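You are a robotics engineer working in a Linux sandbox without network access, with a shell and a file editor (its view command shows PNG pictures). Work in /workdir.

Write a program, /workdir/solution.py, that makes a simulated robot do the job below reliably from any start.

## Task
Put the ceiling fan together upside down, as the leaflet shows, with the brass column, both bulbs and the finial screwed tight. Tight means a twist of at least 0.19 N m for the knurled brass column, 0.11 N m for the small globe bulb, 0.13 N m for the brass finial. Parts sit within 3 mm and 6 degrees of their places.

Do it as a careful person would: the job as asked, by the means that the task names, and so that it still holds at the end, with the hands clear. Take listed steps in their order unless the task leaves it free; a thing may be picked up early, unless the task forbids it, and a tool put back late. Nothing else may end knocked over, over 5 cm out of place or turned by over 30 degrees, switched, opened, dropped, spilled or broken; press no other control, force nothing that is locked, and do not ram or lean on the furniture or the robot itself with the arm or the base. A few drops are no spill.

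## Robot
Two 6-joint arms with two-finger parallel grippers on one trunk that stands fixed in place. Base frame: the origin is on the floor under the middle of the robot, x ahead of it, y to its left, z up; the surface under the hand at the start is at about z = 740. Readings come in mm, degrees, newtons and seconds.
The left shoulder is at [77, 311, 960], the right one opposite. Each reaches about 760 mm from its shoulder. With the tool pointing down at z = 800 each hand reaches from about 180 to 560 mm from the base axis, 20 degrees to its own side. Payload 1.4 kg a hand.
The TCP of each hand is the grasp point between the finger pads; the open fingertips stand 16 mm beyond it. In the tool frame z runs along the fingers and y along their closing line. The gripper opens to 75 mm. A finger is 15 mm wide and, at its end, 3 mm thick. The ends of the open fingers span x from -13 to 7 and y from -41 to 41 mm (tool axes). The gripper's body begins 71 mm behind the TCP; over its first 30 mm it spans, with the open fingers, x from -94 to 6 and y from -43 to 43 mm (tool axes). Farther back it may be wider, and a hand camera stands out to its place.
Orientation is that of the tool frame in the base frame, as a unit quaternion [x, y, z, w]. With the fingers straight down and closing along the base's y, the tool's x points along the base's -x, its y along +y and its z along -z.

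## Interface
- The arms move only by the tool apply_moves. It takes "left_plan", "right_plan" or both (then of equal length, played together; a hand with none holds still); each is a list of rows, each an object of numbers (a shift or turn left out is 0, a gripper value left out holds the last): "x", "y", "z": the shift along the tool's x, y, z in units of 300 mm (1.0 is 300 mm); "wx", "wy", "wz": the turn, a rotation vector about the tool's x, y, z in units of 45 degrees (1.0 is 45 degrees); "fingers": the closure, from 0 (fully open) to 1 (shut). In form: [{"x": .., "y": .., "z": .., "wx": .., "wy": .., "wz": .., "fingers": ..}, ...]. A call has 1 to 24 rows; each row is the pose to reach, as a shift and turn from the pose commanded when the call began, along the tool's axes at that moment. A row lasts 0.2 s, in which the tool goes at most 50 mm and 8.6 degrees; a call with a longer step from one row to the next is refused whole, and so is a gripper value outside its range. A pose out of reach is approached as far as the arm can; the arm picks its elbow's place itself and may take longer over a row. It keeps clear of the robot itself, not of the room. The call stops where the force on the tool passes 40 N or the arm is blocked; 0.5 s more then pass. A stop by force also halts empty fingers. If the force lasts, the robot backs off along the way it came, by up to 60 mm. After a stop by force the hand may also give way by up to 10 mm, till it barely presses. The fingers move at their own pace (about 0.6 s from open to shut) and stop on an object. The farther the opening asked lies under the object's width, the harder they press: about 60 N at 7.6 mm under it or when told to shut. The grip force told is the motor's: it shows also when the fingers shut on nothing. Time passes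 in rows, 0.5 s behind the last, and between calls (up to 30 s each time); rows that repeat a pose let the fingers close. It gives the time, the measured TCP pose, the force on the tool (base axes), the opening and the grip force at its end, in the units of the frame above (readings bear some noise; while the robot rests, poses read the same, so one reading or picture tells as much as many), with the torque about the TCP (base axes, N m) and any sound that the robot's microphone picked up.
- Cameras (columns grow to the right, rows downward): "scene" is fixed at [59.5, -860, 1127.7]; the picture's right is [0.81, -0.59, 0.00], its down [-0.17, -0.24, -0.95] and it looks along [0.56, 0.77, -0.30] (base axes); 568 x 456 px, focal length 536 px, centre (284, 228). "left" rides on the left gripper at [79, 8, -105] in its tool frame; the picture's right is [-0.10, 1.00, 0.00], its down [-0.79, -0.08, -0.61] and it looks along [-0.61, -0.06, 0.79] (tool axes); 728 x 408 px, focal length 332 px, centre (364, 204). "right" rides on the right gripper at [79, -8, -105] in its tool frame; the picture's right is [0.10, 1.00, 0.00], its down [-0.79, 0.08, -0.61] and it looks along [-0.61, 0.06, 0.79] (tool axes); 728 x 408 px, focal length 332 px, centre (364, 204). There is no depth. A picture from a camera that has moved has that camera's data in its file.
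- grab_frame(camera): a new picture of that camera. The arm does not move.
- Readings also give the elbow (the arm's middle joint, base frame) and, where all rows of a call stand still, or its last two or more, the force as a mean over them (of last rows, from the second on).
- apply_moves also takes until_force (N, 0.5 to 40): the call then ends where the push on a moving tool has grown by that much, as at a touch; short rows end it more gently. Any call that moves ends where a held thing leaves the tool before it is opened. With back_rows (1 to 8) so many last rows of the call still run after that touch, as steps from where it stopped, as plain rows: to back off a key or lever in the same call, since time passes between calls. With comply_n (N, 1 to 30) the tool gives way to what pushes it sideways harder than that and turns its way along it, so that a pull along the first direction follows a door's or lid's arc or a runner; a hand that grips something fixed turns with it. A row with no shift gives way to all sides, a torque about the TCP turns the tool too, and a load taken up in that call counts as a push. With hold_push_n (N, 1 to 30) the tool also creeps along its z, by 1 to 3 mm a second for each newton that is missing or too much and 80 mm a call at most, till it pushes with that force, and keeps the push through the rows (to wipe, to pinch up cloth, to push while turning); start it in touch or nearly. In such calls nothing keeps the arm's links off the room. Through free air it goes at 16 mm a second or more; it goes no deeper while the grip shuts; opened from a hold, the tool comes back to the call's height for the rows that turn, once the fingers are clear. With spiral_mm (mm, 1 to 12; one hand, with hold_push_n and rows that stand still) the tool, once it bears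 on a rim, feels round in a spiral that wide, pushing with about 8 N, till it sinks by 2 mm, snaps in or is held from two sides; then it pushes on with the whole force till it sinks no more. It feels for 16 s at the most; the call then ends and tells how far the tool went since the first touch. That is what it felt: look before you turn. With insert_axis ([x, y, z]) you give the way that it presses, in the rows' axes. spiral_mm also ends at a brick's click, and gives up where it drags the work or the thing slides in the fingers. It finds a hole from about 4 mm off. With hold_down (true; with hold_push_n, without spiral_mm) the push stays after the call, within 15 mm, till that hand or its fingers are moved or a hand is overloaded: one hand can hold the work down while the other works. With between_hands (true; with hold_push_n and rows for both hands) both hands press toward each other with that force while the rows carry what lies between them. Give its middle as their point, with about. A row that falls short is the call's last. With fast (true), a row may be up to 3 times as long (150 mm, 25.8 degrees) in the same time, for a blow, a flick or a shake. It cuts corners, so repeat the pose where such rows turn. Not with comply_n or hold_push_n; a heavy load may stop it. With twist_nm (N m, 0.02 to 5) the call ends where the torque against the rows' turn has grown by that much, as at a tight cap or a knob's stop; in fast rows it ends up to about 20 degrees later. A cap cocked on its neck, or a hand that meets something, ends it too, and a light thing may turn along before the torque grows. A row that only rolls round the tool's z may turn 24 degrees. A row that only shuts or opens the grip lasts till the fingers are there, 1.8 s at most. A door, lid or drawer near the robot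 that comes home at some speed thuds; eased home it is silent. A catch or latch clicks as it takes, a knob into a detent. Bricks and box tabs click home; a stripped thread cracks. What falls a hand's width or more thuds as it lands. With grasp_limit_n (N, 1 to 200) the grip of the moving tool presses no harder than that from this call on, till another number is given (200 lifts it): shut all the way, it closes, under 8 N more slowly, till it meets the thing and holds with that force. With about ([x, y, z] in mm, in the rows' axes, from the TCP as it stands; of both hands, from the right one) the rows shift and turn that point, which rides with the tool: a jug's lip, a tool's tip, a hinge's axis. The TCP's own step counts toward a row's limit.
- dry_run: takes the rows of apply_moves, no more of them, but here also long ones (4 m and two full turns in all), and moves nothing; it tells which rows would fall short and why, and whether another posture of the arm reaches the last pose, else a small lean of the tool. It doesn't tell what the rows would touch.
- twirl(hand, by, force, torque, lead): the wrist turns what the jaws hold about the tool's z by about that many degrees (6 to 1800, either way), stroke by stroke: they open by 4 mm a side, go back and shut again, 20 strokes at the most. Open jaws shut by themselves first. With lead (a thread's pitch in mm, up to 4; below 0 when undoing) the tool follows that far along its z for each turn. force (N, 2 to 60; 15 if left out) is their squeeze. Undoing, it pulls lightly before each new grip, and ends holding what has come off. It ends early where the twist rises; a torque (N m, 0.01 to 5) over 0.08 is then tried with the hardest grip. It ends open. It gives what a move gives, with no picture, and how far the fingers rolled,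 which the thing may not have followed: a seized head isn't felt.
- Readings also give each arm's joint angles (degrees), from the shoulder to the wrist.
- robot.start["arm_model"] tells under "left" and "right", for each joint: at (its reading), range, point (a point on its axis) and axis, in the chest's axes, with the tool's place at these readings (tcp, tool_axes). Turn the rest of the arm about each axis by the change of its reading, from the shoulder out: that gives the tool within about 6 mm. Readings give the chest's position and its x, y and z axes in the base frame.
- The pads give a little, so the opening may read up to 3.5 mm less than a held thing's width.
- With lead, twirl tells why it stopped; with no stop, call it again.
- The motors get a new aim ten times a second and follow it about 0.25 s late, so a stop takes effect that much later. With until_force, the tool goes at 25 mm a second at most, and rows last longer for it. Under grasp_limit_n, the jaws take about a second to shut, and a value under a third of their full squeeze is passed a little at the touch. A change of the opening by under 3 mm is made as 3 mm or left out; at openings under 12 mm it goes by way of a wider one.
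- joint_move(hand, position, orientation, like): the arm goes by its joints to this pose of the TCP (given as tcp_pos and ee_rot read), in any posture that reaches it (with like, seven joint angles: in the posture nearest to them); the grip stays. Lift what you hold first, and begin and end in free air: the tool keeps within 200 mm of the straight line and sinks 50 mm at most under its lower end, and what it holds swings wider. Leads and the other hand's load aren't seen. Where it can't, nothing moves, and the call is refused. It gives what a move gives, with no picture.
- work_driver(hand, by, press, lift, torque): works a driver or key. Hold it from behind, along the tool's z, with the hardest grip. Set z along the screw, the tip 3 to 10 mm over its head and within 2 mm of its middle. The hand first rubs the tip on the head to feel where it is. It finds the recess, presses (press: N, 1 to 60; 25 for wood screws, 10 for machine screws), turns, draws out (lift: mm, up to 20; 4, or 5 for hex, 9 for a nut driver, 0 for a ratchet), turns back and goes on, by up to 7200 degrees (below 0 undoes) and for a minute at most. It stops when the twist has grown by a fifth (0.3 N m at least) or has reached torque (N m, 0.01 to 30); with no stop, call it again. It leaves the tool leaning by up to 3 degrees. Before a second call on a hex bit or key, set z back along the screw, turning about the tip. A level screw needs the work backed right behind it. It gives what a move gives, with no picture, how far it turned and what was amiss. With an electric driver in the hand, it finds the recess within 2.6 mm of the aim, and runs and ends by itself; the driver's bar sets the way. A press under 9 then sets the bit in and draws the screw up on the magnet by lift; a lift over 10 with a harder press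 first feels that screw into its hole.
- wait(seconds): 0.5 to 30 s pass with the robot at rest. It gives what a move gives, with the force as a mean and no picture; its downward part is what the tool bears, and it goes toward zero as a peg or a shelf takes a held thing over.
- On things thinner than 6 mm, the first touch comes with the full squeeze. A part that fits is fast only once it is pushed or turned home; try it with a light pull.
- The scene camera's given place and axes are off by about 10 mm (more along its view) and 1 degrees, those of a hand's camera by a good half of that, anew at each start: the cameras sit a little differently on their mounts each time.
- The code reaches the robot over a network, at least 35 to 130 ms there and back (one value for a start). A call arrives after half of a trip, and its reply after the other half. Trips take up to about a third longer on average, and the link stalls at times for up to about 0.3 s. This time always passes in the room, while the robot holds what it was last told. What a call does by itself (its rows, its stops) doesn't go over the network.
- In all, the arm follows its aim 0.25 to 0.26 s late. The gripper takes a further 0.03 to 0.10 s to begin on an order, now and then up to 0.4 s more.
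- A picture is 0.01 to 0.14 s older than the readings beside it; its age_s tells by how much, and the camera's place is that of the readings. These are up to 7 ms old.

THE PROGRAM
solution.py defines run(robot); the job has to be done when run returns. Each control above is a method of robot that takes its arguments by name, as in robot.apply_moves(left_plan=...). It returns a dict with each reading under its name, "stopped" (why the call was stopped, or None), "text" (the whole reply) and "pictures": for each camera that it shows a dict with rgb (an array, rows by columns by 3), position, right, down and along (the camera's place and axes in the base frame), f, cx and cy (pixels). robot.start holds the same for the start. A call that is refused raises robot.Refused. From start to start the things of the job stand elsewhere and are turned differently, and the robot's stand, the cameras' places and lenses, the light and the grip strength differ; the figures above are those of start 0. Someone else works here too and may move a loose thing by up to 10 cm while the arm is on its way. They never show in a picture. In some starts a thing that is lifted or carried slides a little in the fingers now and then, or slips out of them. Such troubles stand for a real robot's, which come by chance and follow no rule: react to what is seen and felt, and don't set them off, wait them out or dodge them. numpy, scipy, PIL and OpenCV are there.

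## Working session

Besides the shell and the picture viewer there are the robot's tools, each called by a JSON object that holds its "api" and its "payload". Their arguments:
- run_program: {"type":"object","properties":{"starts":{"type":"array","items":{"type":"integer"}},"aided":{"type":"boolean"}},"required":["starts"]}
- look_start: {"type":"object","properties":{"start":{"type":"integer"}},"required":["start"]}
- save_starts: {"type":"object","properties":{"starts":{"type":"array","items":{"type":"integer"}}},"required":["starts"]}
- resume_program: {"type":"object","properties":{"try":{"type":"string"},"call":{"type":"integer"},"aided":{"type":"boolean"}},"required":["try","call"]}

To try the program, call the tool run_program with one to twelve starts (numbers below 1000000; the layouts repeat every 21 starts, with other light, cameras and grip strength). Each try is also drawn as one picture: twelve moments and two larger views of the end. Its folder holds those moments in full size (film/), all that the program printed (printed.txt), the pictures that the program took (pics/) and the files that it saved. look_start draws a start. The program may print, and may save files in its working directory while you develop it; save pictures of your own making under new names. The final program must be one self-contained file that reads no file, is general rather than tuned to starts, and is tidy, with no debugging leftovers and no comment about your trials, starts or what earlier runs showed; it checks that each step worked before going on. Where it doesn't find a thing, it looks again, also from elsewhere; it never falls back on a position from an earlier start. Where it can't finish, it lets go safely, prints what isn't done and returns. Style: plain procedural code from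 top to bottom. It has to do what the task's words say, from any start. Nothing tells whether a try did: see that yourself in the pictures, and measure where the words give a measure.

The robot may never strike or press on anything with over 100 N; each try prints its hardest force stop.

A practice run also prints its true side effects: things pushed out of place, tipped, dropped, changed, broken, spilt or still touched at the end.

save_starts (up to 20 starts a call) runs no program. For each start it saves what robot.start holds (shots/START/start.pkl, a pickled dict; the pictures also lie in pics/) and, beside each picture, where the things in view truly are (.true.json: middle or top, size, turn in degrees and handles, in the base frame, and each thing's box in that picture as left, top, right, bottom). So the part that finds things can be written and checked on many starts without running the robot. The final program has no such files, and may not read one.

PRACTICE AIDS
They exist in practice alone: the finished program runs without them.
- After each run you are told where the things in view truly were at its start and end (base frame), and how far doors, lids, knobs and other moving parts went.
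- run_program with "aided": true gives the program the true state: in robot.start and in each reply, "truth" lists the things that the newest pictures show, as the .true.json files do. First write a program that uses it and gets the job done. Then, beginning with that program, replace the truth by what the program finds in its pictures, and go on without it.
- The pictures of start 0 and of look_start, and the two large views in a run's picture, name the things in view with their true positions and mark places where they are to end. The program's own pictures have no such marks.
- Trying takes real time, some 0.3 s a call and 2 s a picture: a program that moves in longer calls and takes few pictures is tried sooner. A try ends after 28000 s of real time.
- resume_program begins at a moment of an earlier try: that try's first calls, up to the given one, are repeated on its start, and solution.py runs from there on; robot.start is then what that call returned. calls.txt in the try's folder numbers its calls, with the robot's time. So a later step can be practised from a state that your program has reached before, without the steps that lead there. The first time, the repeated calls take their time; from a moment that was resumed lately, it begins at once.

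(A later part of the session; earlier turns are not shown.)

View /workdir/v/a.png

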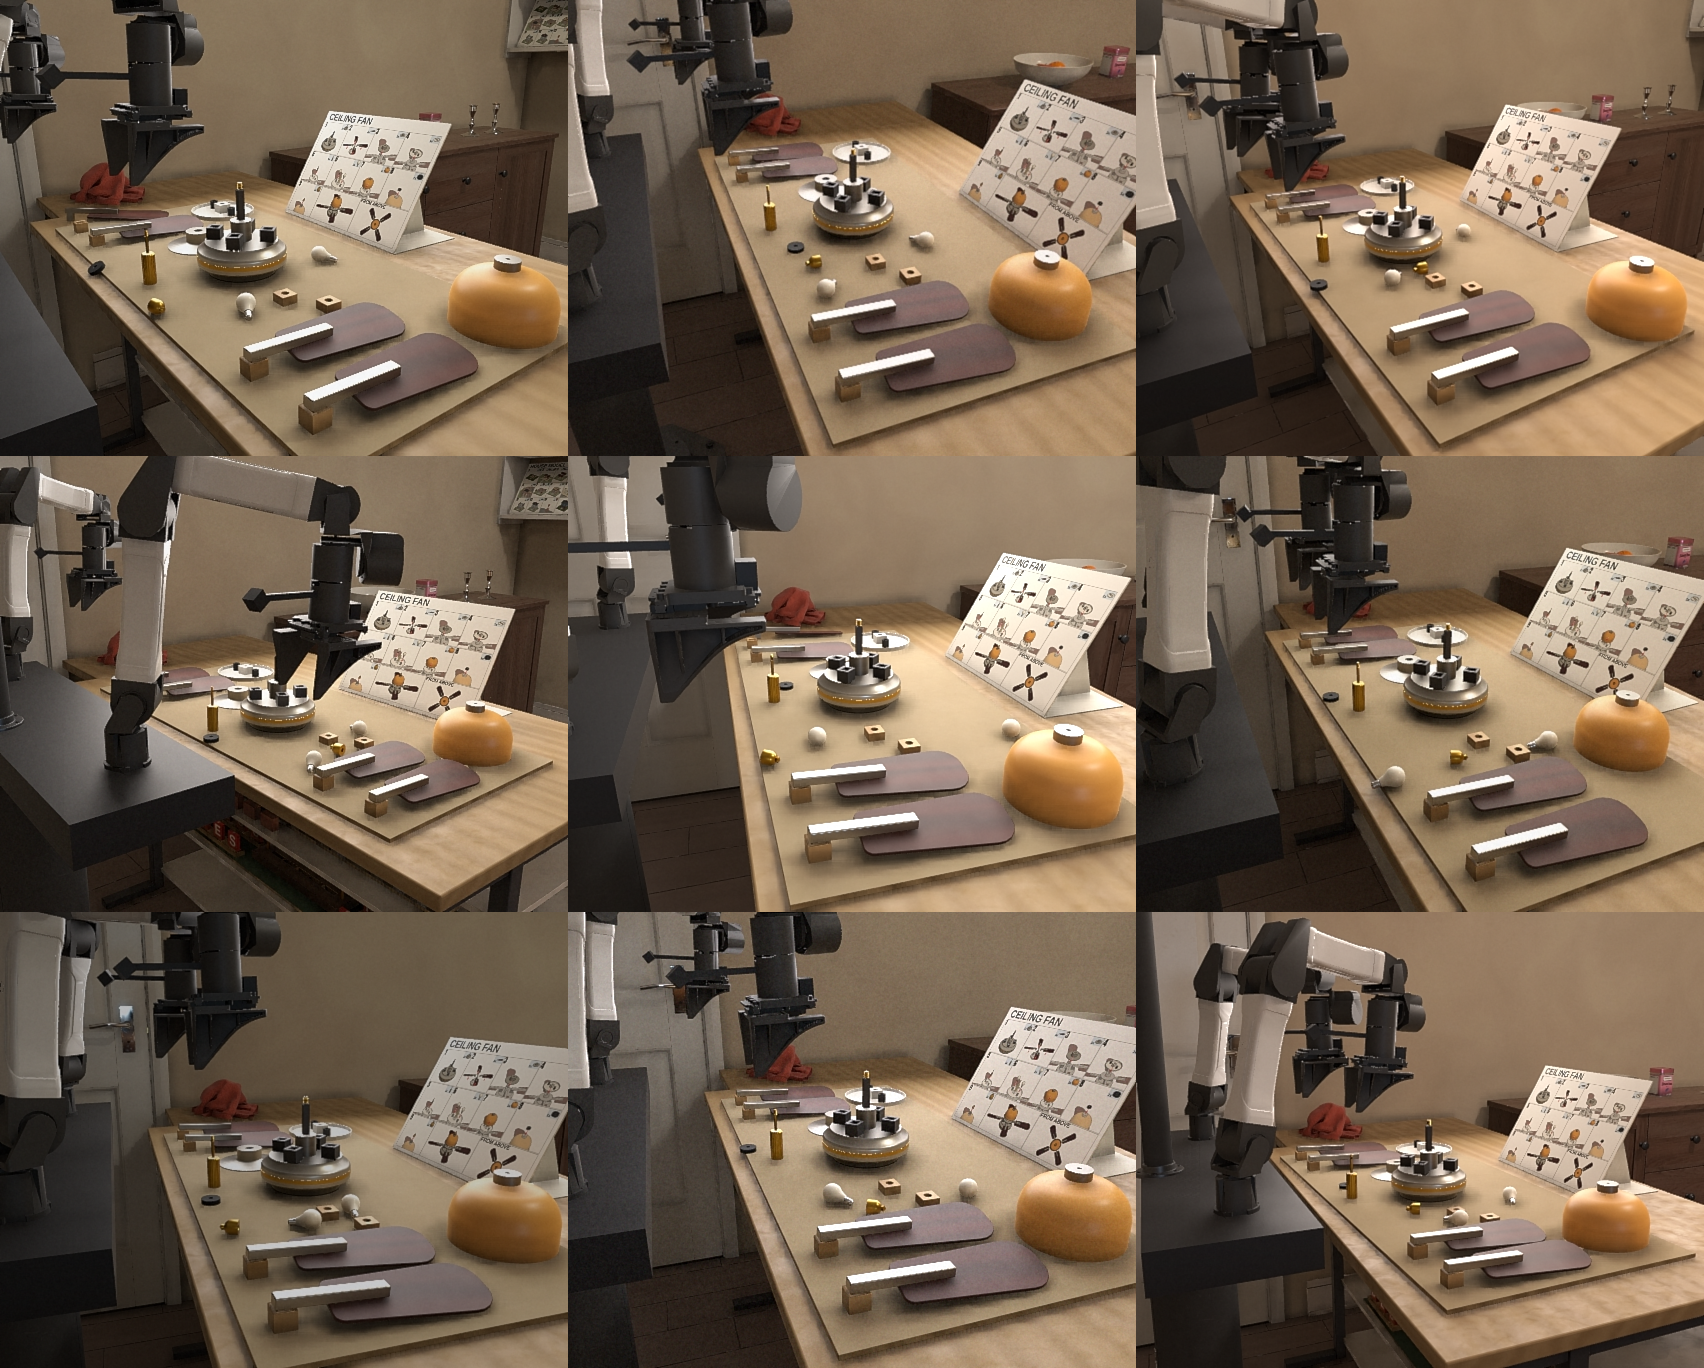

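View /workdir/v/b.png

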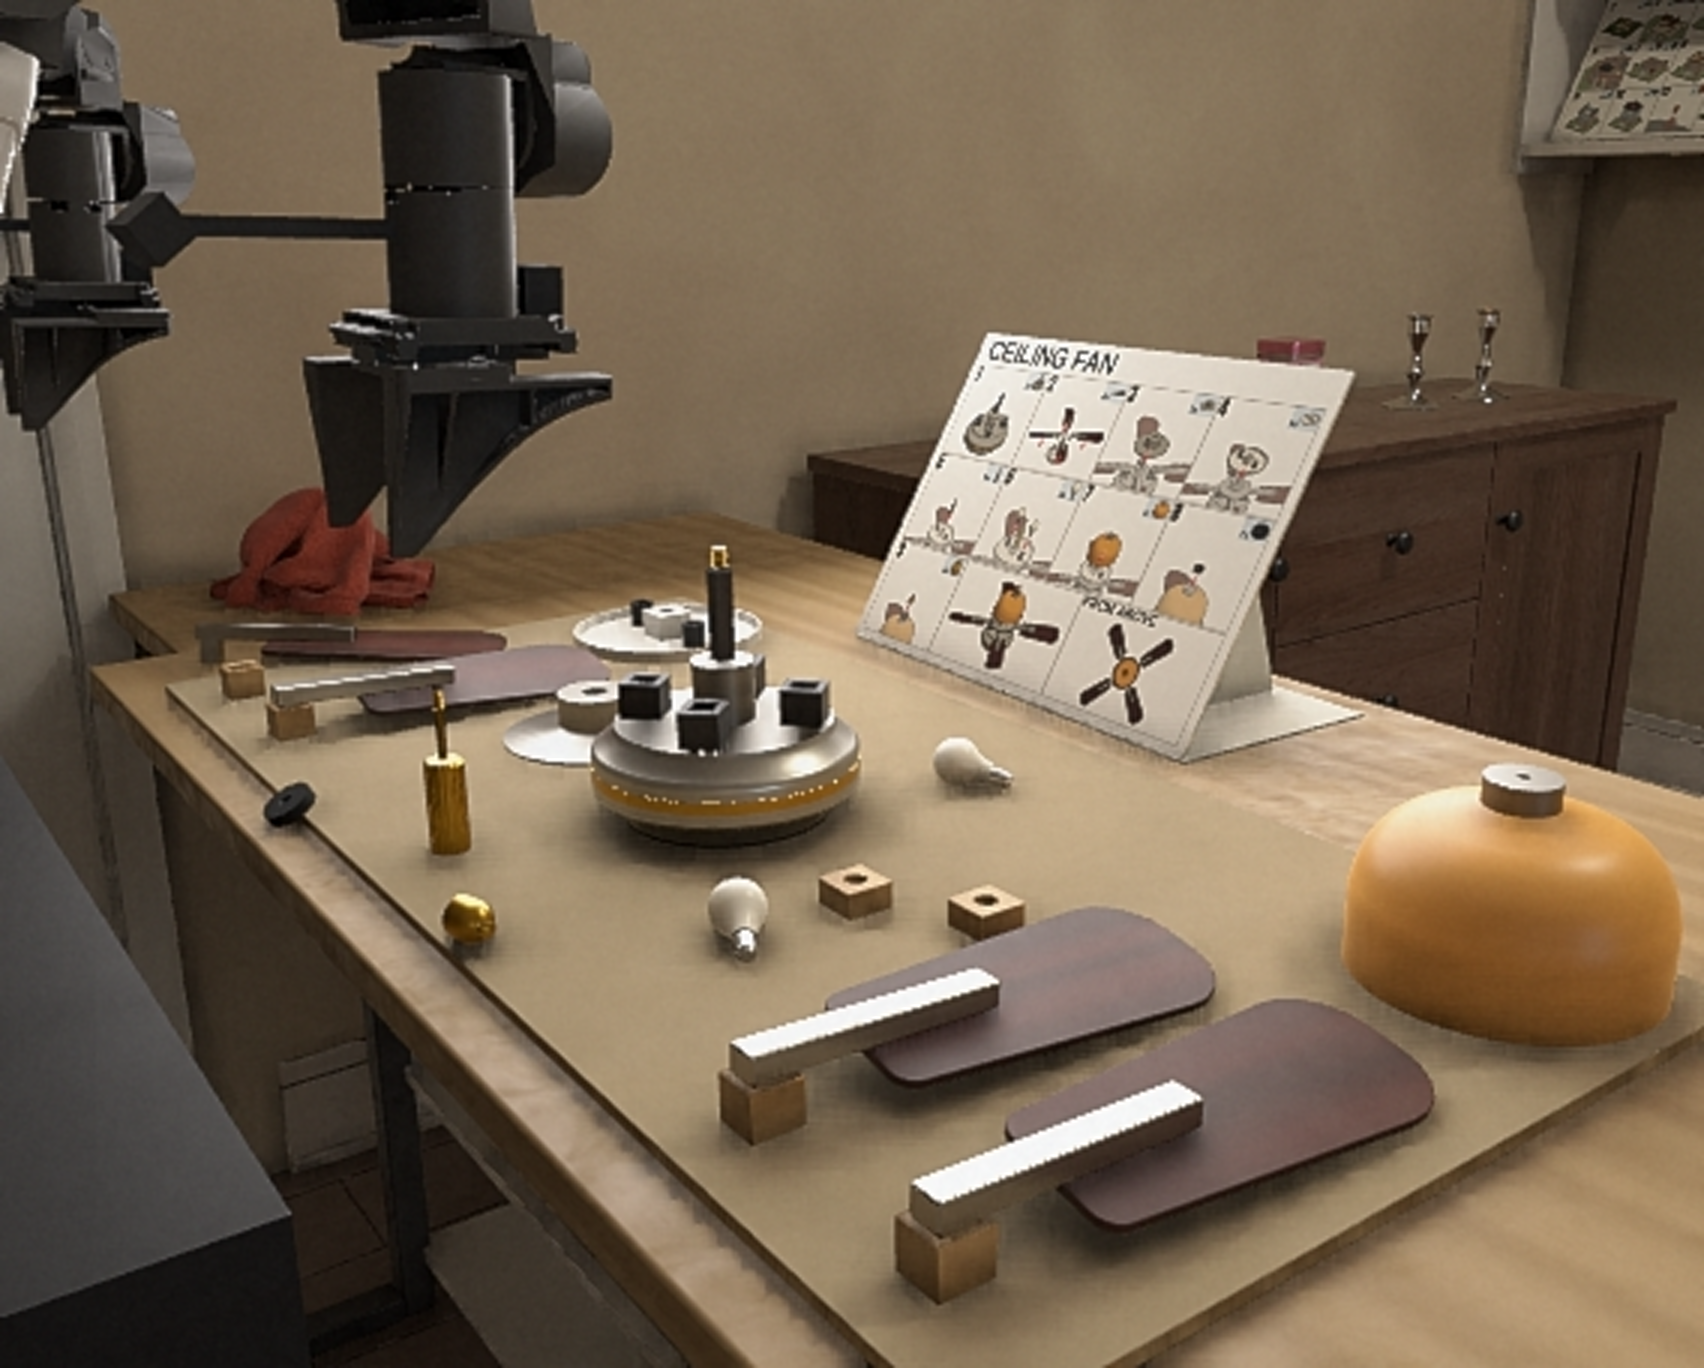

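```bash
cd /workdir; cat > solution.py <<'EOF'
import numpy as np, os, sys, time
from scipy.spatial.transform import Rotation as Rot

def tool(yaw=0, pitch=0):
    # fingers down, leaning forward by pitch, turned by yaw
    return Rot.from_euler('z', yaw, degrees=True) * Rot.from_euler('y', -pitch, degrees=True) * Rot.from_quat([0,1,0,0])

def run(robot):
    print(os.getcwd(), sys.path, dir(robot), os.path.exists('/workdir/shots'))
    def jm(h, p, R):
        t=time.time()
        try:
            r = robot.joint_move(hand=h, position=list(map(float,p)), orientation=list(map(float,R.as_quat())))
            print(h, p, '->', r[h+'_tcp_pos'], r[h+'_ee_rot'], r[h+'_joint angles'], r['t'], r['stopped'], time.time()-t)
        except robot.Refused as e:
            print('refused', h, p, e)
    def pic(c):
        t=time.time()
        r = robot.grab_frame(camera=c)
        print('pic', c, time.time()-t, r['t'], list(r.keys()))
        return r
    jm('right', [500,-100,1060], tool(0,20)); r=pic('right'); print(r['text'])
    jm('right', [700,-100,1020], tool(10,20)); pic('right')
    jm('right', [760,-60,980], tool(10,30)); pic('right')
    jm('right', [500,-20,1000], tool(20,-10)); pic('right')
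    jm('right', [430,-170,850], tool(0,0)); pic('right')
    jm('right', [380,-330,850], tool(0,0)); pic('right')
    jm('left', [520,185,880], tool(0,0)); pic('left')
    jm('left', [690,390,860], tool(0,0)); pic('left')
    jm('left', [350,130,880], tool(-30,0)); pic('left')
    jm('left', [400,520,860], tool(0,0)); r=pic('left')
    r=robot.apply_moves(left_plan=[dict(z=-0.1),dict(z=-0.2,fingers=1)]+[dict(z=-0.2,fingers=1)]*4)
    print(r['text'], r['pictures'].keys())
    print(robot.dry_run(left_plan=[dict(x=-1.5)]))
EOF
```

```text
(no output)
```

{"api": "run_program", "payload": {"starts": [0]}}

```text
start 0: the program crashed; ended at 0 s after 2 calls; force stops 0; side effects: none; picture: runs/004_start0/film.png
truly, at the start (base frame, mm): ceiling fan motor middle [565.0, 0.0, 835.0], turned -90.0 degrees; fan paddle middle [498.0, 521.0, 754.0], turned -35.0 degrees; fan paddle middle [507.0, 325.0, 764.0], turned 0.0 degrees; fan paddle middle [507.0, -325.0, 764.0], turned 0.0 degrees; fan paddle middle [507.0, -450.0, 764.0], turned 0.0 degrees; hub cover middle [565.0, 185.0, 766.0], turned -90.0 degrees; lamp pan middle [740.0, 390.0, 762.0], turned -90.0 degrees; amber lamp shade middle [763.0, -429.0, 801.0], turned -96.0 degrees; thick black washer middle [336.0, 172.0, 752.0], turned 125.0 degrees; knurled brass column middle [395.0, 45.0, 799.0], turned -90.0 degrees; small globe bulb middle [469.0, -172.0, 761.0], turned -84.0 degrees; small globe bulb middle [719.0, -62.0, 761.0], turned -24.0 degrees; brass finial middle [355.0, -89.0, 761.0], turned -170.0 degrees; tan felt board middle [585.0, 0.0, 756.0], turned -90.0 degrees
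truly, at the end (base frame, mm): ceiling fan motor middle [565.0, 0.0, 835.0], turned -90.0 degrees; fan paddle middle [498.0, 521.0, 754.0], turned -35.0 degrees; fan paddle middle [507.0, 325.0, 764.0], turned 0.0 degrees; fan paddle middle [507.0, -325.0, 764.0], turned 0.0 degrees; fan paddle middle [507.0, -450.0, 764.0], turned 0.0 degrees; hub cover middle [565.0, 185.0, 766.0], turned -90.0 degrees; lamp pan middle [740.0, 390.0, 762.0], turned -90.0 degrees; amber lamp shade middle [763.0, -429.0, 801.0], turned -96.0 degrees; thick black washer middle [336.0, 172.0, 752.0], turned 125.0 degrees; knurled brass column middle [395.0, 45.0, 799.0], turned -90.0 degrees; small globe bulb middle [469.0, -172.0, 761.0], turned -84.0 degrees; small globe bulb middle [719.0, -62.0, 761.0], turned -24.0 degrees; brass finial middle [355.0, -89.0, 761.0], turned -170.0 degrees; tan felt board middle [585.0, 0.0, 756.0], turned -90.0 degrees
refused right [500, -100, 1060] it found no way there; nothing moved
Traceback (most recent call last):
  File "solution.py", line 22, in run
    jm('right', [500,-100,1060], tool(0,20)); r=pic('right'); print(r['text'])
                                                ~~~^^^^^^^^^
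  File "solution.py", line 20, in pic
    print('pic', c, time.time()-t, r['t'], list(r.keys()))
                                   ~^^^^^
KeyError: 't'
```

```bash
cd /workdir; mkdir -p dev; cat > dev/kin.py <<'EOF'
import numpy as np, pickle
from scipy.spatial.transform import Rotation as Rot
def rv(v):
    v=np.asarray(v,float); a=np.linalg.norm(v)
    if a<1e-12: return np.eye(3)
    k=v/a; K=np.array([[0,-k[2],k[1]],[k[2],0,-k[0]],[-k[1],k[0],0]])
    return np.eye(3)+np.sin(a)*K+(1-np.cos(a))*K@K
IDX=[0,1,3,4,5,6]
def load(start,h):
    m=start['arm_model'][h]
    c=np.array(start['chest position']); A=np.array(start['chest axes']).T
    ax=np.array(m['axis'])[IDX]@A.T; ax/=np.linalg.norm(ax,axis=1)[:,None]
    return dict(at=np.array(m['at'])[IDX],rng=np.array(m['range'])[IDX],pt=np.array(m['point'])[IDX]@A.T+c,ax=ax,tcp=A@np.array(m['tcp'])+c,R=Rot.from_matrix(A@np.array(m['tool_axes']).T).as_matrix())
def fk(m,q,full=False):
    R=np.eye(3);t=np.zeros(3);P=[];AX=[]
    for i in range(6):
        P.append(R@m['pt'][i]+t);AX.append(R@m['ax'][i])
        Ri=rv(m['ax'][i]*np.radians(q[i]-m['at'][i]))
        t=t+R@(m['pt'][i]-Ri@m['pt'][i]);R=R@Ri
    if full: return R@m['tcp']+t,R@m['R'],np.array(P),np.array(AX)
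    return R@m['tcp']+t,R@m['R']
def ik(m,p,R,q0=None,it=60):
    q=np.array(m['at'] if q0 is None else q0,float)
    for i in range(it):
        pp,RR,P,AX=fk(m,q,True)
        e=np.r_[p-pp,200*Rot.from_matrix(R@RR.T).as_rotvec()]
        if np.linalg.norm(e)<0.05: break
        J=np.vstack([np.cross(AX,pp-P).T,200*AX.T])
        dq=np.degrees(np.linalg.solve(J.T@J+30*np.eye(6),J.T@e))
        dq*=min(1,20/np.abs(dq).max())
        q=np.clip(q+dq,m['rng'][:,0],m['rng'][:,1])
    return q,np.linalg.norm(e)
def tool(yaw=0,pitch=0):
    return (Rot.from_euler('z', yaw, degrees=True) * Rot.from_euler('y', -pitch, degrees=True) * Rot.from_quat([0,1,0,0])).as_matrix()
if __name__=='__main__':
    np.set_printoptions(precision=1,suppress=True,linewidth=200)
    s=pickle.load(open('shots/0/start.pkl','rb'))
    for h in ('left','right'):
        m=load(s,h)
        print(h,fk(m,m['at']),s[h+'_tcp_pos'])
        print(fk(m,[0,0,90,0,90,0],True))
    m=load(s,'right')
    for pitch in (0,10,20,30,45,60,90):
      print('pitch',pitch)
      for z in (760,800,850,900,950,1000,1050,1100):
        ok=[r for r in range(60,950,10) if ik(m,np.array([60+r,-300,z]),tool(0,pitch),[0,20,90,60,90,0])[1]<0.5]
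        print('  ',z,(min(ok),max(ok)) if ok else None)
EOF
python3 dev/kin.py; python3 - <<'EOF'
import pickle
for s in range(0,12):
    d=pickle.load(open(f'/workdir/shots/{s}/start.pkl','rb'))
    print(s,d['chest position'],d['left_tcp_pos'],d['right_tcp_pos'],d['pictures']['scene']['position'],d['pictures']['left']['f'],d['pictures']['right']['f'],d['pictures']['scene']['f'],d['arm_model']['right']['point'][0])
EOF
```

```text
left (array([263.3, 466.8, 991.5]), array([[-1., -0., -0.],
       [-0.,  1.,  0.],
       [ 0.,  0., -1.]])) [263.3, 466.8, 991.4]
(array([ 565.5,  299.8, 1240. ]), array([[ 0.,  0.,  1.],
       [-0.,  1., -0.],
       [-1., -0.,  0.]]), array([[  60.2,  300. ,  919.1],
       [  80.2,  300. ,  960. ],
       [  80.2,  299.9, 1224. ],
       [ 325.2,  299.8, 1284. ],
       [ 399.3,  299.8, 1323.5],
       [ 434.5,  299.8, 1284. ]]), array([[ 0.,  0., -1.],
       [ 0.,  1.,  0.],
       [ 0.,  1., -0.],
       [ 0.,  1.,  0.],
       [-0.,  0.,  1.],
       [-1.,  0., -0.]]))
right (array([ 311.6, -119. ,  994. ]), array([[-1., -0.,  0.],
       [-0.,  1., -0.],
       [-0., -0., -1.]])) [311.4, -119.1, 994.2]
(array([ 565.3, -300.2, 1240. ]), array([[-0.,  0.,  1.],
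       [ 0.,  1., -0.],
       [-1.,  0., -0.]]), array([[  60. , -300. ,  919.1],
       [  80. , -300.1,  960. ],
       [  80. , -300. , 1224. ],
       [ 325. , -300.1, 1284. ],
       [ 399.1, -300.1, 1323.5],
       [ 434.3, -300.1, 1284. ]]), array([[ 0.,  0.,  1.],
       [ 0.,  1.,  0.],
       [ 0.,  1.,  0.],
       [ 0.,  1.,  0.],
       [ 0., -0., -1.],
       [ 1., -0., -0.]]))
pitch 0
   760 (60, 490)
   800 (60, 480)
   850 (60, 470)
   900 (60, 450)
   950 (60, 410)
   1000 (100, 350)
   1050 None
   1100 None
pitch 10
   760 (100, 530)
   800 (60, 520)
   850 (60, 510)
   900 (60, 500)
   950 (60, 470)
   1000 (70, 430)
   1050 (150, 360)
   1100 None
pitch 20
   760 (140, 570)
   800 (90, 570)
   850 (60, 560)
   900 (60, 540)
   950 (60, 520)
   1000 (60, 490)
   1050 (110, 450)
   1100 (190, 360)
pitch 30
   760 (190, 610)
   800 (150, 610)
   850 (70, 600)
   900 (60, 590)
   950 (60, 560)
   1000 (60, 540)
   1050 (80, 500)
   1100 (120, 460)
pitch 45
   760 (250, 670)
   800 (240, 670)
   850 (140, 660)
   900 (110, 650)
   950 (70, 630)
   1000 (60, 610)
   1050 (60, 580)
   1100 (70, 540)
pitch 60
   760 (320, 720)
   800 (300, 720)
   850 (280, 720)
   900 (180, 710)
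   950 (160, 700)
   1000 (110, 680)
   1050 (60, 650)
   1100 (60, 620)
pitch 90
   760 (580, 750)
   800 (560, 760)
   850 (530, 770)
   900 (470, 770)
   950 (340, 770)
   1000 (240, 770)
   1050 (220, 750)
   1100 (180, 740)
0 [0.1, -0.0, 960.0] [263.3, 466.8, 991.4] [311.4, -119.1, 994.2] [  59.5 -860.  1127.7] 332.2 332.2 536.5 [60.0, -300.0, -40.9]
1 [0.1, -0.2, 959.8] [275.9, 444.4, 991.4] [283.4, -180.0, 1021.3] [ 200.3 -969.4 1280.4] 332.2 332.2 522.5 [60.0, -300.0, -40.9]
2 [0.0, 0.1, 960.0] [260.2, 75.4, 996.2] [286.2, -175.2, 993.0] [  75.  -994.9 1219.7] 332.2 332.2 508.0 [60.0, -300.0, -40.9]
3 [-0.1, -0.0, 959.9] [278.0, 434.8, 991.4] [240.4, -485.9, 994.1] [ -302.4 -1128.5  1225.2] 332.2 332.2 626.4 [60.0, -300.0, -40.9]
4 [0.0, 0.0, 960.1] [278.8, 433.8, 1016.3] [242.8, -487.4, 991.7] [ 287.7 -983.5 1162.2] 332.2 332.2 511.2 [60.0, -300.0, -40.9]
5 [0.2, -0.1, 960.0] [312.6, 112.2, 995.5] [293.3, -162.8, 995.6] [ 105.1 -945.  1232.4] 332.2 332.2 548.0 [60.0, -300.0, -40.9]
6 [0.1, 0.1, 959.9] [257.9, 92.3, 1014.2] [289.8, -164.9, 1020.2] [ 184.6 -975.3 1092.7] 332.2 332.2 562.1 [60.0, -300.0, -40.9]
7 [-0.1, 0.1, 960.0] [278.6, 433.3, 991.5] [325.1, -228.4, 993.0] [  197.8 -1004.2  1166.2] 332.2 332.2 549.5 [60.0, -300.0, -40.9]
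8 [0.1, -0.0, 959.9] [257.0, 85.8, 994.7] [296.7, -148.1, 994.2] [  -42.7 -1276.   1171.3] 332.2 332.2 626.4 [60.0, -300.0, -40.9]
9 [0.1, 0.0, 960.0] [312.5, 111.0, 995.9] [243.5, -483.5, 991.4] [  273.5 -1023.5  1183.3] 332.2 332.2 559.0 [60.0, -300.0, -40.9]
10 [0.1, -0.2, 959.9] [310.0, 121.4, 993.9] [250.7, -475.2, 993.1] [ -179.  -1629.3  1336.7] 332.2 332.2 626.4 [60.0, -300.0, -40.9]
11 [0.0, -0.0, 960.1] [280.7, 434.7, 992.2] [300.8, -147.8, 994.8] [  381.3 -1013.1  1277.1] 332.2 332.2 532.1 [60.0, -300.0, -40.9]
```

```bash
cd /workdir; cat > solution.py <<'EOF'
import numpy as np, os, sys, time
sys.path.insert(0,'/workdir/dev')
from kin import *

def run(robot):
    M={h:load(robot.start,h) for h in ('left','right')}
    def jm(h, p, yaw, pitch):
        t=time.time()
        R=tool(yaw,pitch)
        q,e=ik(M[h],np.array(p,float),R,[0,20,90,60,90,0])
        try:
            r = robot.joint_move(hand=h, position=list(map(float,p)), orientation=list(map(float,Rot.from_matrix(R).as_quat())))
            print(h, p, '->', r[h+'_tcp_pos'], r[h+'_ee_rot'], r[h+'_joint angles'], r['t'], r['stopped'], round(time.time()-t,1))
        except robot.Refused as x:
            print('refused', h, p, x, q.round(), e)
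    def pic(c):
        t=time.time()
        r = robot.grab_frame(camera=c)
        print('pic', c, round(time.time()-t,1))
        return r
    jm('right', [380,-330,850], 0,0); pic('right')
    jm('right', [430,-170,850], 0,0); pic('right')
    jm('right', [480,-50,1000], 30,30); pic('right')
    jm('right', [560,-30,1000], 30,50); r=pic('right'); print(r['text'], r.keys())
    jm('right', [740,-150,1000], 10,70); pic('right')
    jm('right', [740,-150,900], 10,70); pic('right')
    jm('right', [400,-300,1000], 10,20)
    jm('left', [400,500,860], 0,0); r=pic('left')
    jm('left', [350,130,880], -30,0); pic('left')
    jm('left', [500,200,880], -10,20); pic('left')
    jm('left', [690,390,860], 0,55); pic('left')
    r=robot.apply_moves(left_plan=[dict(z=-0.1),dict(z=-0.2,fingers=1)]+[dict(z=-0.2,fingers=1)]*4)
    print(r['text'], r['pictures'].keys())
    print(robot.dry_run(left_plan=[dict(x=-1.5)])['text'])
EOF
```

```text
(no output)
```

{"api": "run_program", "payload": {"starts": [0]}}

```text
start 0: the program ran to its end; ended at 15 s after 23 calls; force stops 0; side effects: none; picture: runs/005_start0/film.png
truly, at the start (base frame, mm): ceiling fan motor middle [565.0, 0.0, 835.0], turned -90.0 degrees; fan paddle middle [498.0, 521.0, 754.0], turned -35.0 degrees; fan paddle middle [507.0, 325.0, 764.0], turned 0.0 degrees; fan paddle middle [507.0, -325.0, 764.0], turned 0.0 degrees; fan paddle middle [507.0, -450.0, 764.0], turned 0.0 degrees; hub cover middle [565.0, 185.0, 766.0], turned -90.0 degrees; lamp pan middle [740.0, 390.0, 762.0], turned -90.0 degrees; amber lamp shade middle [763.0, -429.0, 801.0], turned -96.0 degrees; thick black washer middle [336.0, 172.0, 752.0], turned 125.0 degrees; knurled brass column middle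 [395.0, 45.0, 799.0], turned -90.0 degrees; small globe bulb middle [469.0, -172.0, 761.0], turned -84.0 degrees; small globe bulb middle [719.0, -62.0, 761.0], turned -24.0 degrees; brass finial middle [355.0, -89.0, 761.0], turned -170.0 degrees; tan felt board middle [585.0, 0.0, 756.0], turned -90.0 degrees
truly, at the end (base frame, mm): ceiling fan motor middle [565.0, 0.0, 835.0], turned -90.0 degrees; fan paddle middle [498.0, 521.0, 754.0], turned -35.0 degrees; fan paddle middle [507.0, 325.0, 764.0], turned 0.0 degrees; fan paddle middle [507.0, -325.0, 764.0], turned 0.0 degrees; fan paddle middle [507.0, -450.0, 764.0], turned 0.0 degrees; hub cover middle [565.0, 185.0, 766.0], turned -90.0 degrees; lamp pan middle [740.0, 390.0, 762.0], turned -90.0 degrees; amber lamp shade middle [763.0, -429.0, 801.0], turned -96.0 degrees; thick black washer middle [336.0, 172.0, 752.0], turned 125.0 degrees; knurled brass column middle [395.0, 45.0, 799.0], turned -90.0 degrees; small globe bulb middle [469.0, -172.0, 761.0], turned -84.0 degrees; small globe bulb middle [719.0, -62.0, 761.0], turned -24.0 degrees; brass finial middle [355.0, -89.0, 761.0], turned -170.0 degrees; tan felt board middle [585.0, 0.0, 756.0], turned -90.0 degrees; red t-shirt middle [558.0, 778.0, 772.0], its own corners (two of the hem, then the upper outer ends) [[479.0, 773.0, 741.0], [551.0, 782.0, 741.0], [608.0, 679.0, 741.0], [504.0, 854.0, 741.0]], the middle of its top edge [642.0, 755.0, 745.0], 20% lying open; ceiling fan leaflet middle [980.0, 102.0, 873.0], turned -92.0 degrees

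right [430, -170, 850] -> [432.9, -163.3, 853.4] [-0.031, 0.999, 0.008, 0.018] [18.4, 39.4, 0.0, 80.2, 58.2, 89.8, 14.8] 2.3 None 1.9
pic right 1.0
right [480, -50, 1000] -> [474.6, -41.5, 999.2] [-0.237, 0.937, 0.075, 0.246] [31.7, 31.8, 0.0, 61.6, 56.8, 90.2, 3.2] 3.4 None 2.4
pic right 1.0
right [560, -30, 1000] -> [550.7, -35.8, 1001.5] [-0.228, 0.887, 0.101, 0.388] [28.2, 31.6, 0.0, 69.5, 31.6, 89.4, -0.4] 4.4 None 2.5
pic right 1.0
taken dict_keys(['stopped', 'text', 'taken', 'pictures'])
right [740, -150, 1000] -> [732.4, -169.8, 981.7] [-0.072, 0.837, 0.036, 0.541] [11.6, 53.5, 0.0, 49.3, 11.6, 92.6, 0.1] 5.5 None 2.5
pic right 1.6
right [740, -150, 900] -> [732.9, -152.9, 893.7] [-0.079, 0.832, 0.043, 0.548] [13.0, 58.0, 0.0, 62.1, -6.8, 92.9, 0.3] 6.5 None 2.4
pic right 1.0
right [400, -300, 1000] -> [417.0, -302.1, 1013.2] [-0.073, 0.974, 0.005, 0.215] [-0.4, 5.5, 0.0, 92.2, 57.6, 87.5, -8.4] 7.9 None 3.3
left [400, 500, 860] -> [386.9, 497.0, 858.1] [0.008, 1.0, -0.007, -0.02] [-27.8, 39.2, 0.0, 80.3, 62.9, 90.4, -28.6] 9.0 None 2.2
pic left 1.0
left [350, 130, 880] -> [351.9, 126.7, 874.0] [0.275, 0.961, -0.004, -0.007] [30.6, 28.6, 0.0, 93.2, 58.9, 89.3, -1.4] 10.5 None 3.9
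pic left 1.9
left [500, 200, 880] -> [492.1, 207.5, 885.0] [0.089, 0.982, -0.013, 0.164] [12.2, 32.0, 0.0, 84.9, 44.2, 90.8, 1.7] 11.6 None 2.8
pic left 1.4
left [690, 390, 860] -> [665.6, 413.2, 844.0] [-0.037, 0.907, 0.014, 0.419] [-11.8, 51.6, 0.0, 73.2, 5.9, 84.2, -4.5] 12.7 None 2.8
pic left 1.1
t: 14.5
left_tcp_pos: [641.7, 386.9, 886.1]
left_ee_rot: [-0.004, 0.892, -0.001, 0.452]
left_contact_force: [2.8, 0.0, -0.1]
left_mean force: [2.72, 0.07, -0.14]
left_torque: [0.02, 0.03, 0.0]
left_opening: 0.0
left_grasp_force: 39.0
left_joint angles: [-10.4, 40.0, 0.0, 86.7, -0.1, 81.7, -5.8]
left_elbow: [247.0, 334.2, 1162.2]
right_tcp_pos: [405.0, -301.3, 1007.7]
right_ee_rot: [-0.077, 0.979, 0.009, 0.189]
right_contact_force: [-0.3, 0.2, 0.8]
right_mean force: [0.1, 0.11, 0.54]
right_torque: [-0.03, -0.03, 0.01]
right_opening: 75.0
right_grasp_force: 0.1
right_joint angles: [-0.5, 5.6, 0.0, 92.6, 60.2, 87.1, -8.9]
right_elbow: [106.1, -299.9, 1222.9]
left joints allow a turn about the tool's z of: [110.0, -120.0]
chest position: [0.1, -0.0, 960.0]
chest axes: [[1.0, 0.0, 0.0], [0.0, 1.0, 0.0], [0.0, 0.0, 1.0]] dict_keys([])
left hand would fall short: row 1 (row 1: the arm is stretched; short by 322.0 mm and 0.0 degrees; no clear posture reaches the last pose from here)
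```

```bash
cd /workdir/runs/005_start0; ls . pics film; cat calls.txt | head -40; head -3 printed.txt; cat pics/*00[2-3]*.json
```

```text
.:
calls.txt
film
film.png
pics
printed.txt
solution.py

film:
00_0s.png
01_0s.png
02_5s.png
03_5s.png
04_5s.png
05_5s.png
06_11s.png
07_11s.png
08_11s.png
09_11s.png
10_15s.png
11_15s.png

pics:
000_left.json
000_left.png
000_right.json
000_right.png
000_scene.json
000_scene.png
002_right.json
002_right.png
004_right.json
004_right.png
006_right.json
006_right.png
008_right.json
008_right.png
011_right.json
011_right.png
013_right.json
013_right.png
016_left.json
016_left.png
019_left.json
019_left.png
021_left.json
021_left.png
023_left.json
023_left.png
1 1.2 s joint_move
2 1.3 s grab_frame
3 2.3 s joint_move
4 2.4 s grab_frame
5 3.4 s joint_move
6 3.4 s grab_frame
7 4.4 s joint_move
8 4.4 s grab_frame
9 5.5 s joint_move
10 5.5 s grab_frame
11 6.5 s joint_move
12 6.5 s grab_frame
13 7.9 s joint_move
14 9.0 s joint_move
15 9.1 s grab_frame
16 10.5 s joint_move
17 10.6 s grab_frame
18 11.6 s joint_move
19 11.6 s grab_frame
20 12.7 s joint_move
21 12.7 s grab_frame
22 14.5 s apply_moves
23 14.6 s dry_run
right [380, -330, 850] -> [376.2, -330.7, 856.4] [0.031, 0.999, -0.003, -0.011] [-5.1, 25.9, 0.0, 101.5, 53.7, 90.4, -1.6] 1.2 None 2.5
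pic right 1.1
right [430, -170, 850] -> [432.9, -163.3, 853.4] [-0.031, 0.999, 0.008, 0.018] [18.4, 39.4, 0.0, 80.2, 58.2, 89.8, 14.8] 2.3 None 1.9
{"position": [299.6, -335.8, 961.9], "right": [-0.0506, 0.9987, -0.0065], "down": [0.7947, 0.0442, 0.6054], "along": [0.605, 0.0255, -0.7959], "f": 332.2, "cx": 364.0, "cy": 204.0, "age_s": 0.022}
```

View /workdir/runs/005_start0/film.png

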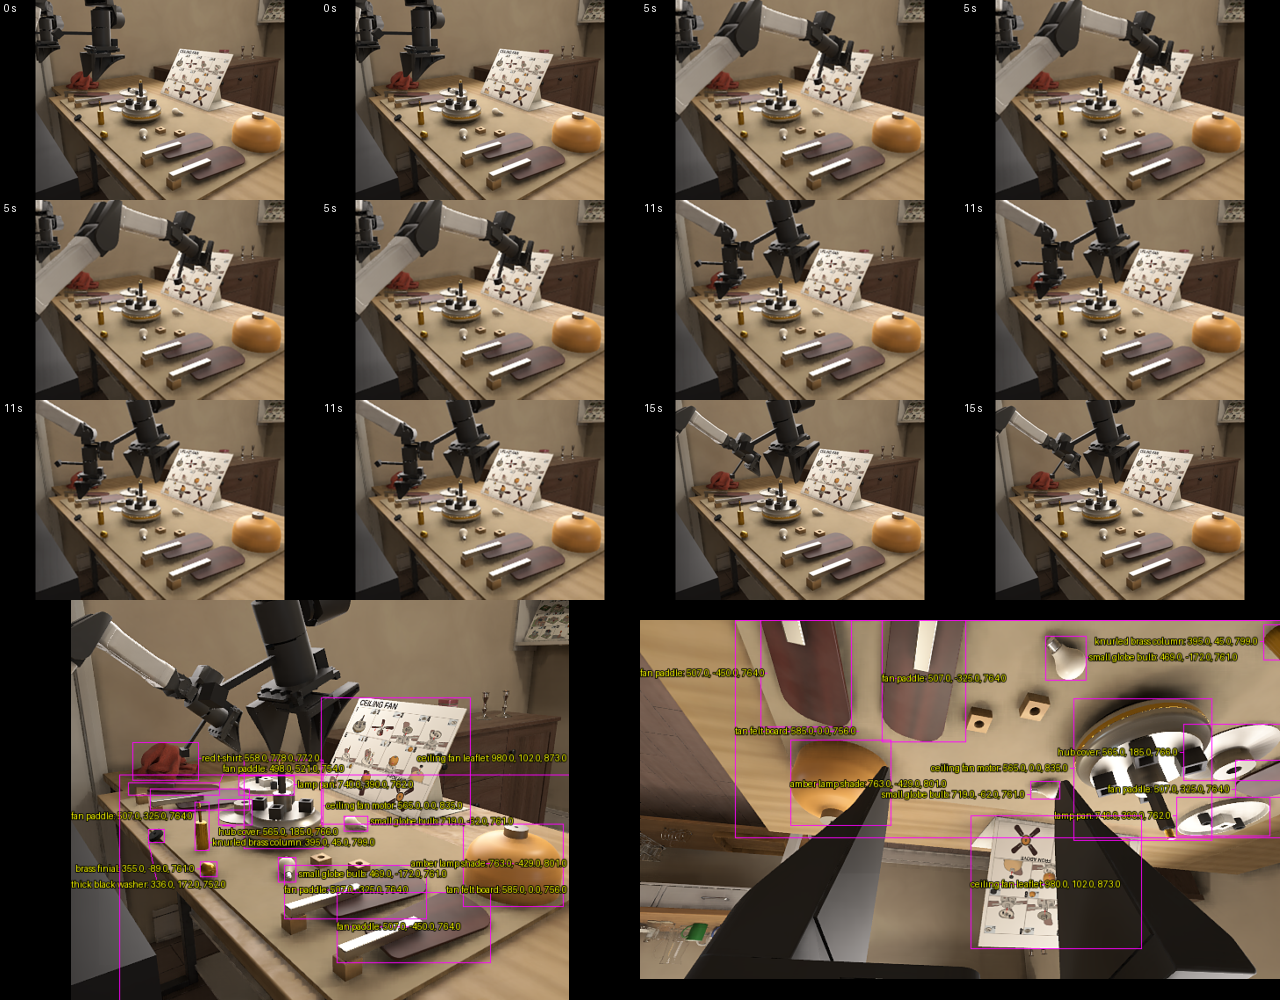

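```bash
cd /workdir; cat > dev/mont.py <<'EOF'
import cv2,numpy as np,sys,glob
def mont(files,cols=2,scale=1.0,rot=True,out='/workdir/v/m.png',crop=None):
    ims=[]
    for f in files:
        i=cv2.imread(f) if isinstance(f,str) else f
        if rot and i.shape[:2]==(408,728): i=i[::-1,::-1]
        if crop: i=i[crop[1]:crop[3],crop[0]:crop[2]]
        i=cv2.resize(i,None,fx=scale,fy=scale,interpolation=cv2.INTER_CUBIC if scale>=1 else cv2.INTER_AREA).copy()
        if isinstance(f,str): cv2.putText(i,f.split('/')[-1][:-4],(3,12),0,0.4,(0,255,0),1)
        ims.append(i)
    H=max(i.shape[0] for i in ims);W=max(i.shape[1] for i in ims)
    rows=-(-len(ims)//cols)
    o=np.zeros((rows*H,cols*W,3),np.uint8)
    for k,i in enumerate(ims): o[k//cols*H:k//cols*H+i.shape[0],k%cols*W:k%cols*W+i.shape[1]]=i
    cv2.imwrite(out,o)
if __name__=='__main__':
    a=sys.argv[1:]
    crop=None
    if a[2].startswith('crop='): crop=list(map(int,a[2][5:].split(',')));a.pop(2)
    mont(a[2:],int(a[0]),float(a[1]),crop=crop)
EOF
cd runs/005_start0/pics; python3 /workdir/dev/mont.py 2 1 00[2468]_right.png 011_right.png 013_right.png 016_left.png 019_left.png 021_left.png 023_left.png
```

```text
(no output)
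```

View /workdir/v/m.png

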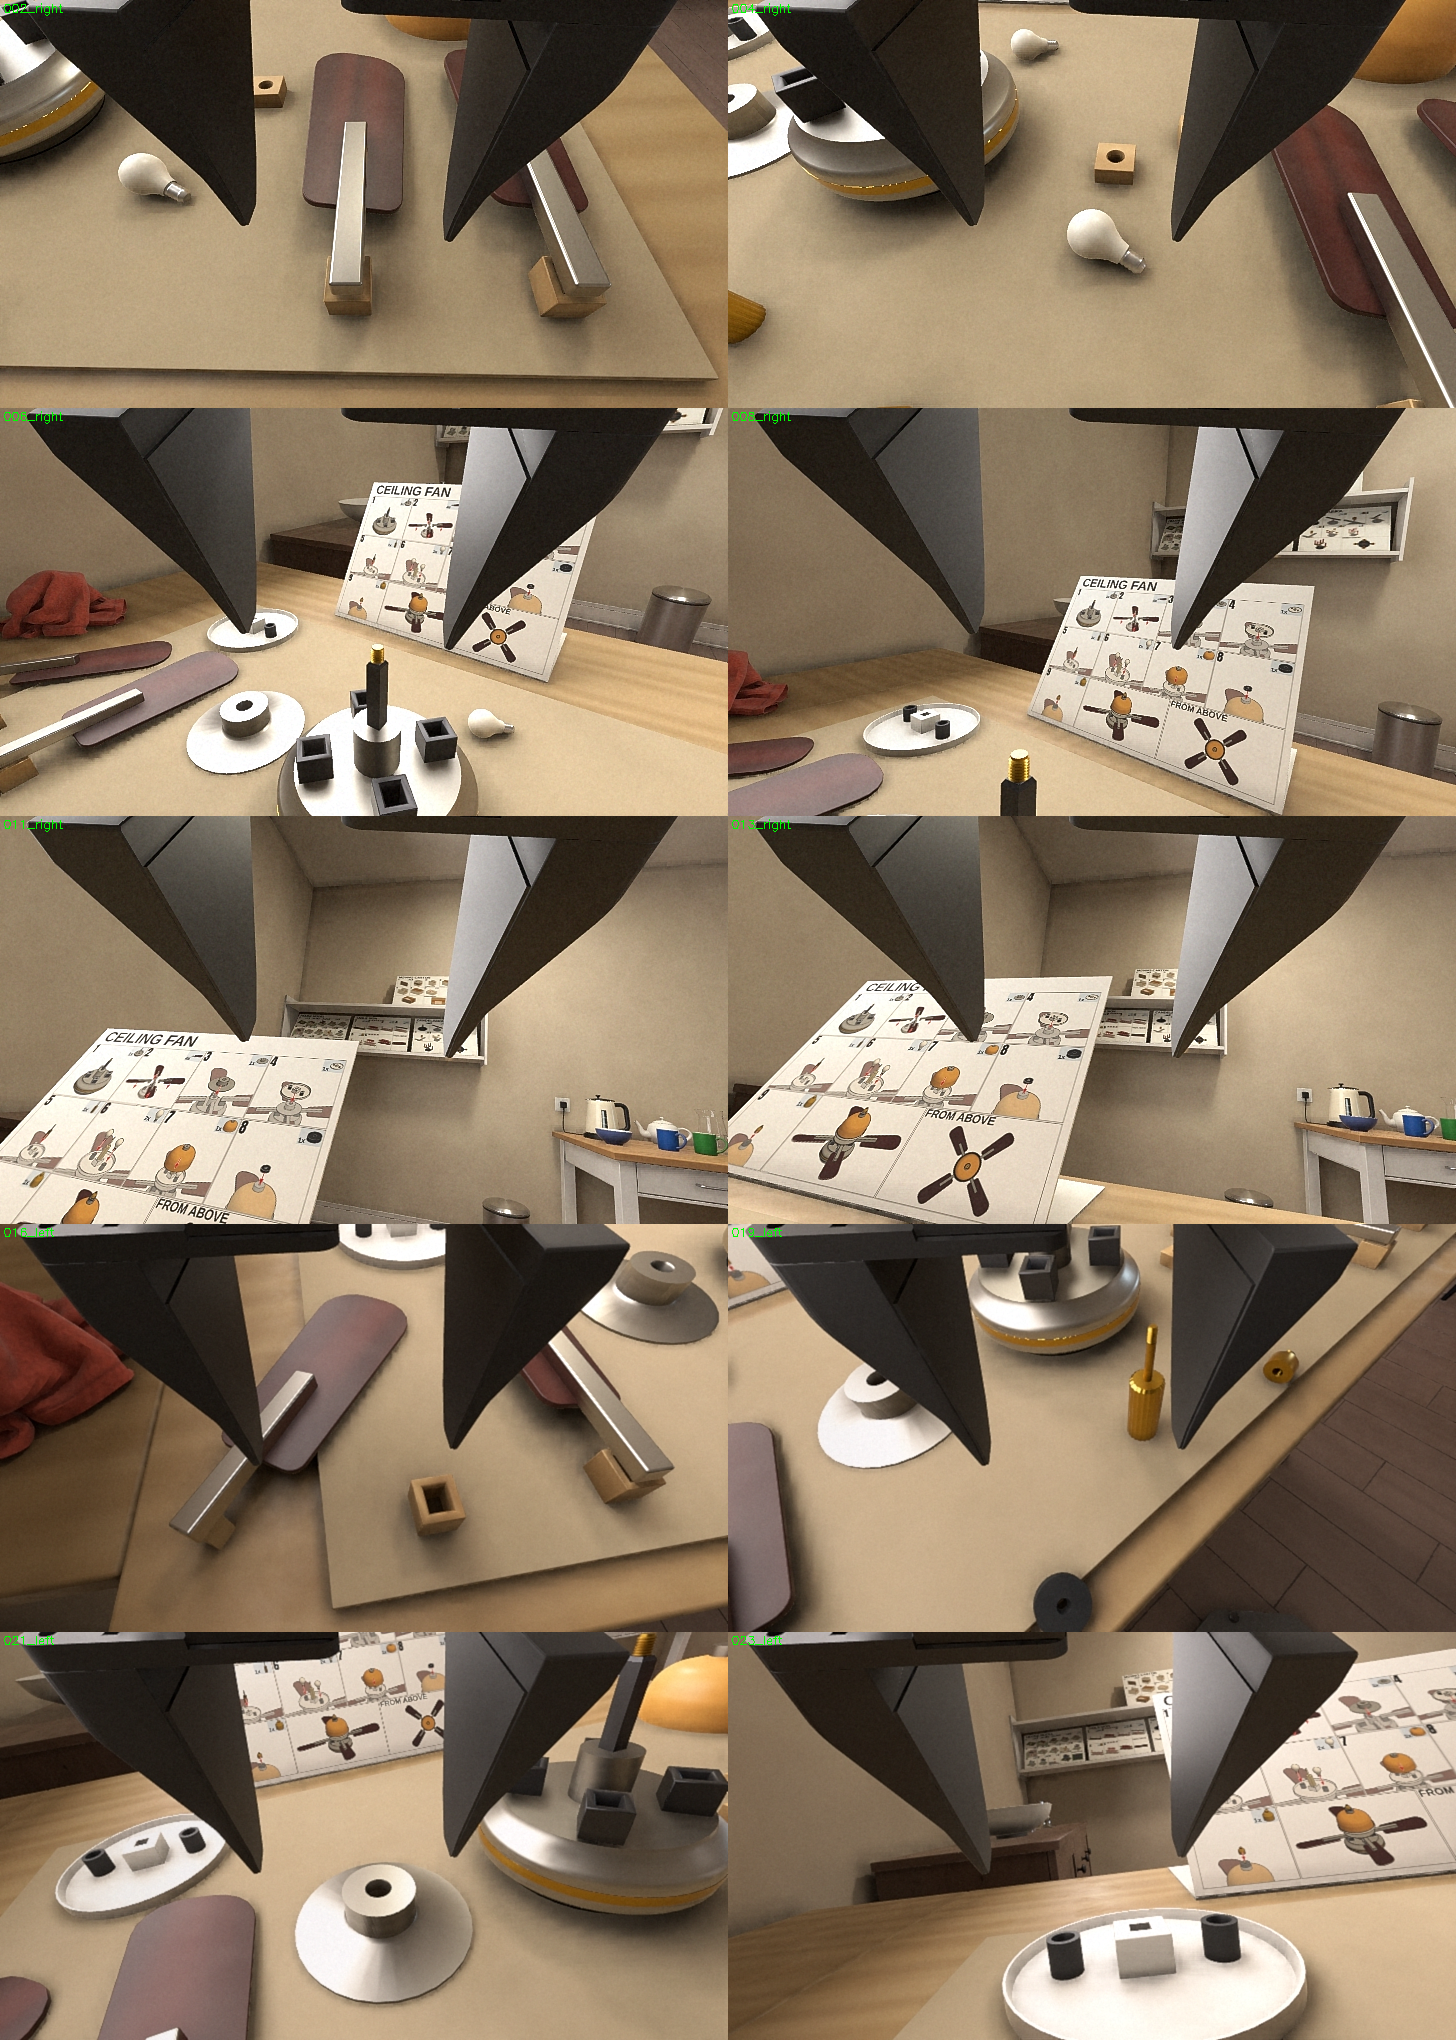

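```bash
cd /workdir; cat > dev/util.py <<'EOF'
import numpy as np, pickle, time, sys
from kin import *
np.set_printoptions(precision=2,suppress=True,linewidth=200)
class Log:
    """Wraps the robot and records calls and replies."""
    def __init__(s,robot):
        s.r=robot; s.start=robot.start; s.Refused=robot.Refused; s.f=open('log.pkl','wb'); s.n=0
        pickle.dump(('start',{},s.strip(robot.start)),s.f)
    def strip(s,r):
        r=dict(r); r['pictures']={c:{k:v for k,v in p.items() if k!='rgb'} for c,p in r.get('pictures',{}).items()}
        return r
    def __getattr__(s,name):
        def call(**k):
            s.n+=1
            try: r=getattr(s.r,name)(**k)
            except s.Refused as e:
                pickle.dump((name,k,{'refused':str(e)}),s.f); s.f.flush(); raise
            pickle.dump((name,k,s.strip(r)),s.f); s.f.flush()
            return r
        return call
def readlog(d):
    f=open(d+'/log.pkl','rb');o=[]
    while True:
        try:o.append(pickle.load(f))
        except EOFError: return o
EOF
cat > solution.py <<'EOF'
import numpy as np, os, sys, time
sys.path.insert(0,'/workdir/dev')
from util import *

def run(robot):
    robot=Log(robot); t0=time.time()
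    M={h:load(robot.start,h) for h in ('left','right')}
    h='right'
    C={}
    def show(r,tag):
        qc,e=ik(M[h],C['p'],C['R'],np.array(r[h+'_joint angles'])[IDX])
        q=np.array(r[h+'_joint angles'])[IDX]
        R=Rot.from_quat(r[h+'_ee_rot']).as_matrix()
        print(tag,'t',r['t'],'dp',np.array(r[h+'_tcp_pos'])-C['p'],'dr',np.degrees(Rot.from_matrix(R@C['R'].T).as_rotvec()).round(1),'dq',(q-qc).round(1),'F',r[h+'_contact_force'],r[h+'_torque'], 'fk',(fk(M[h],q)[0]-r[h+'_tcp_pos']).round(1))
    def jm(p,yaw,pitch):
        R=tool(yaw,pitch);C['p']=np.array(p,float);C['R']=R
        r = robot.joint_move(hand=h, position=list(map(float,p)), orientation=list(map(float,Rot.from_matrix(R).as_quat())))
        show(r,'jm'); show(robot.wait(seconds=0.5),'w '); show(robot.wait(seconds=1),'w ')
    def step(d,n=1,hold=0):
        l=C['R'].T@np.array(d,float)/300
        r=robot.apply_moves(right_plan=[dict(x=l[0]*min(1,(i+1)/n),y=l[1]*min(1,(i+1)/n),z=l[2]*min(1,(i+1)/n)) for i in range(n+hold)])
        C['p']=C['p']+d; show(r,str(d))
    jm([480,-150,950],20,60)
    step([0,0,0])
    for d in ([0,0,2],)*6+([0,0,-2],)*6+([0,2,0],)*5+([0,-2,0],)*5+([2,0,0],)*4+([-2,0,0],)*4: step(d)
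    step([50,0,0],3);step([0,0,0]);step([0,0,-50],3);step([0,0,0]);step([0,50,0],3);step([0,0,0]);step([0,0,50],3);step([0,0,0])
    print(time.time()-t0, t0)
EOF
```

```text
(no output)
```

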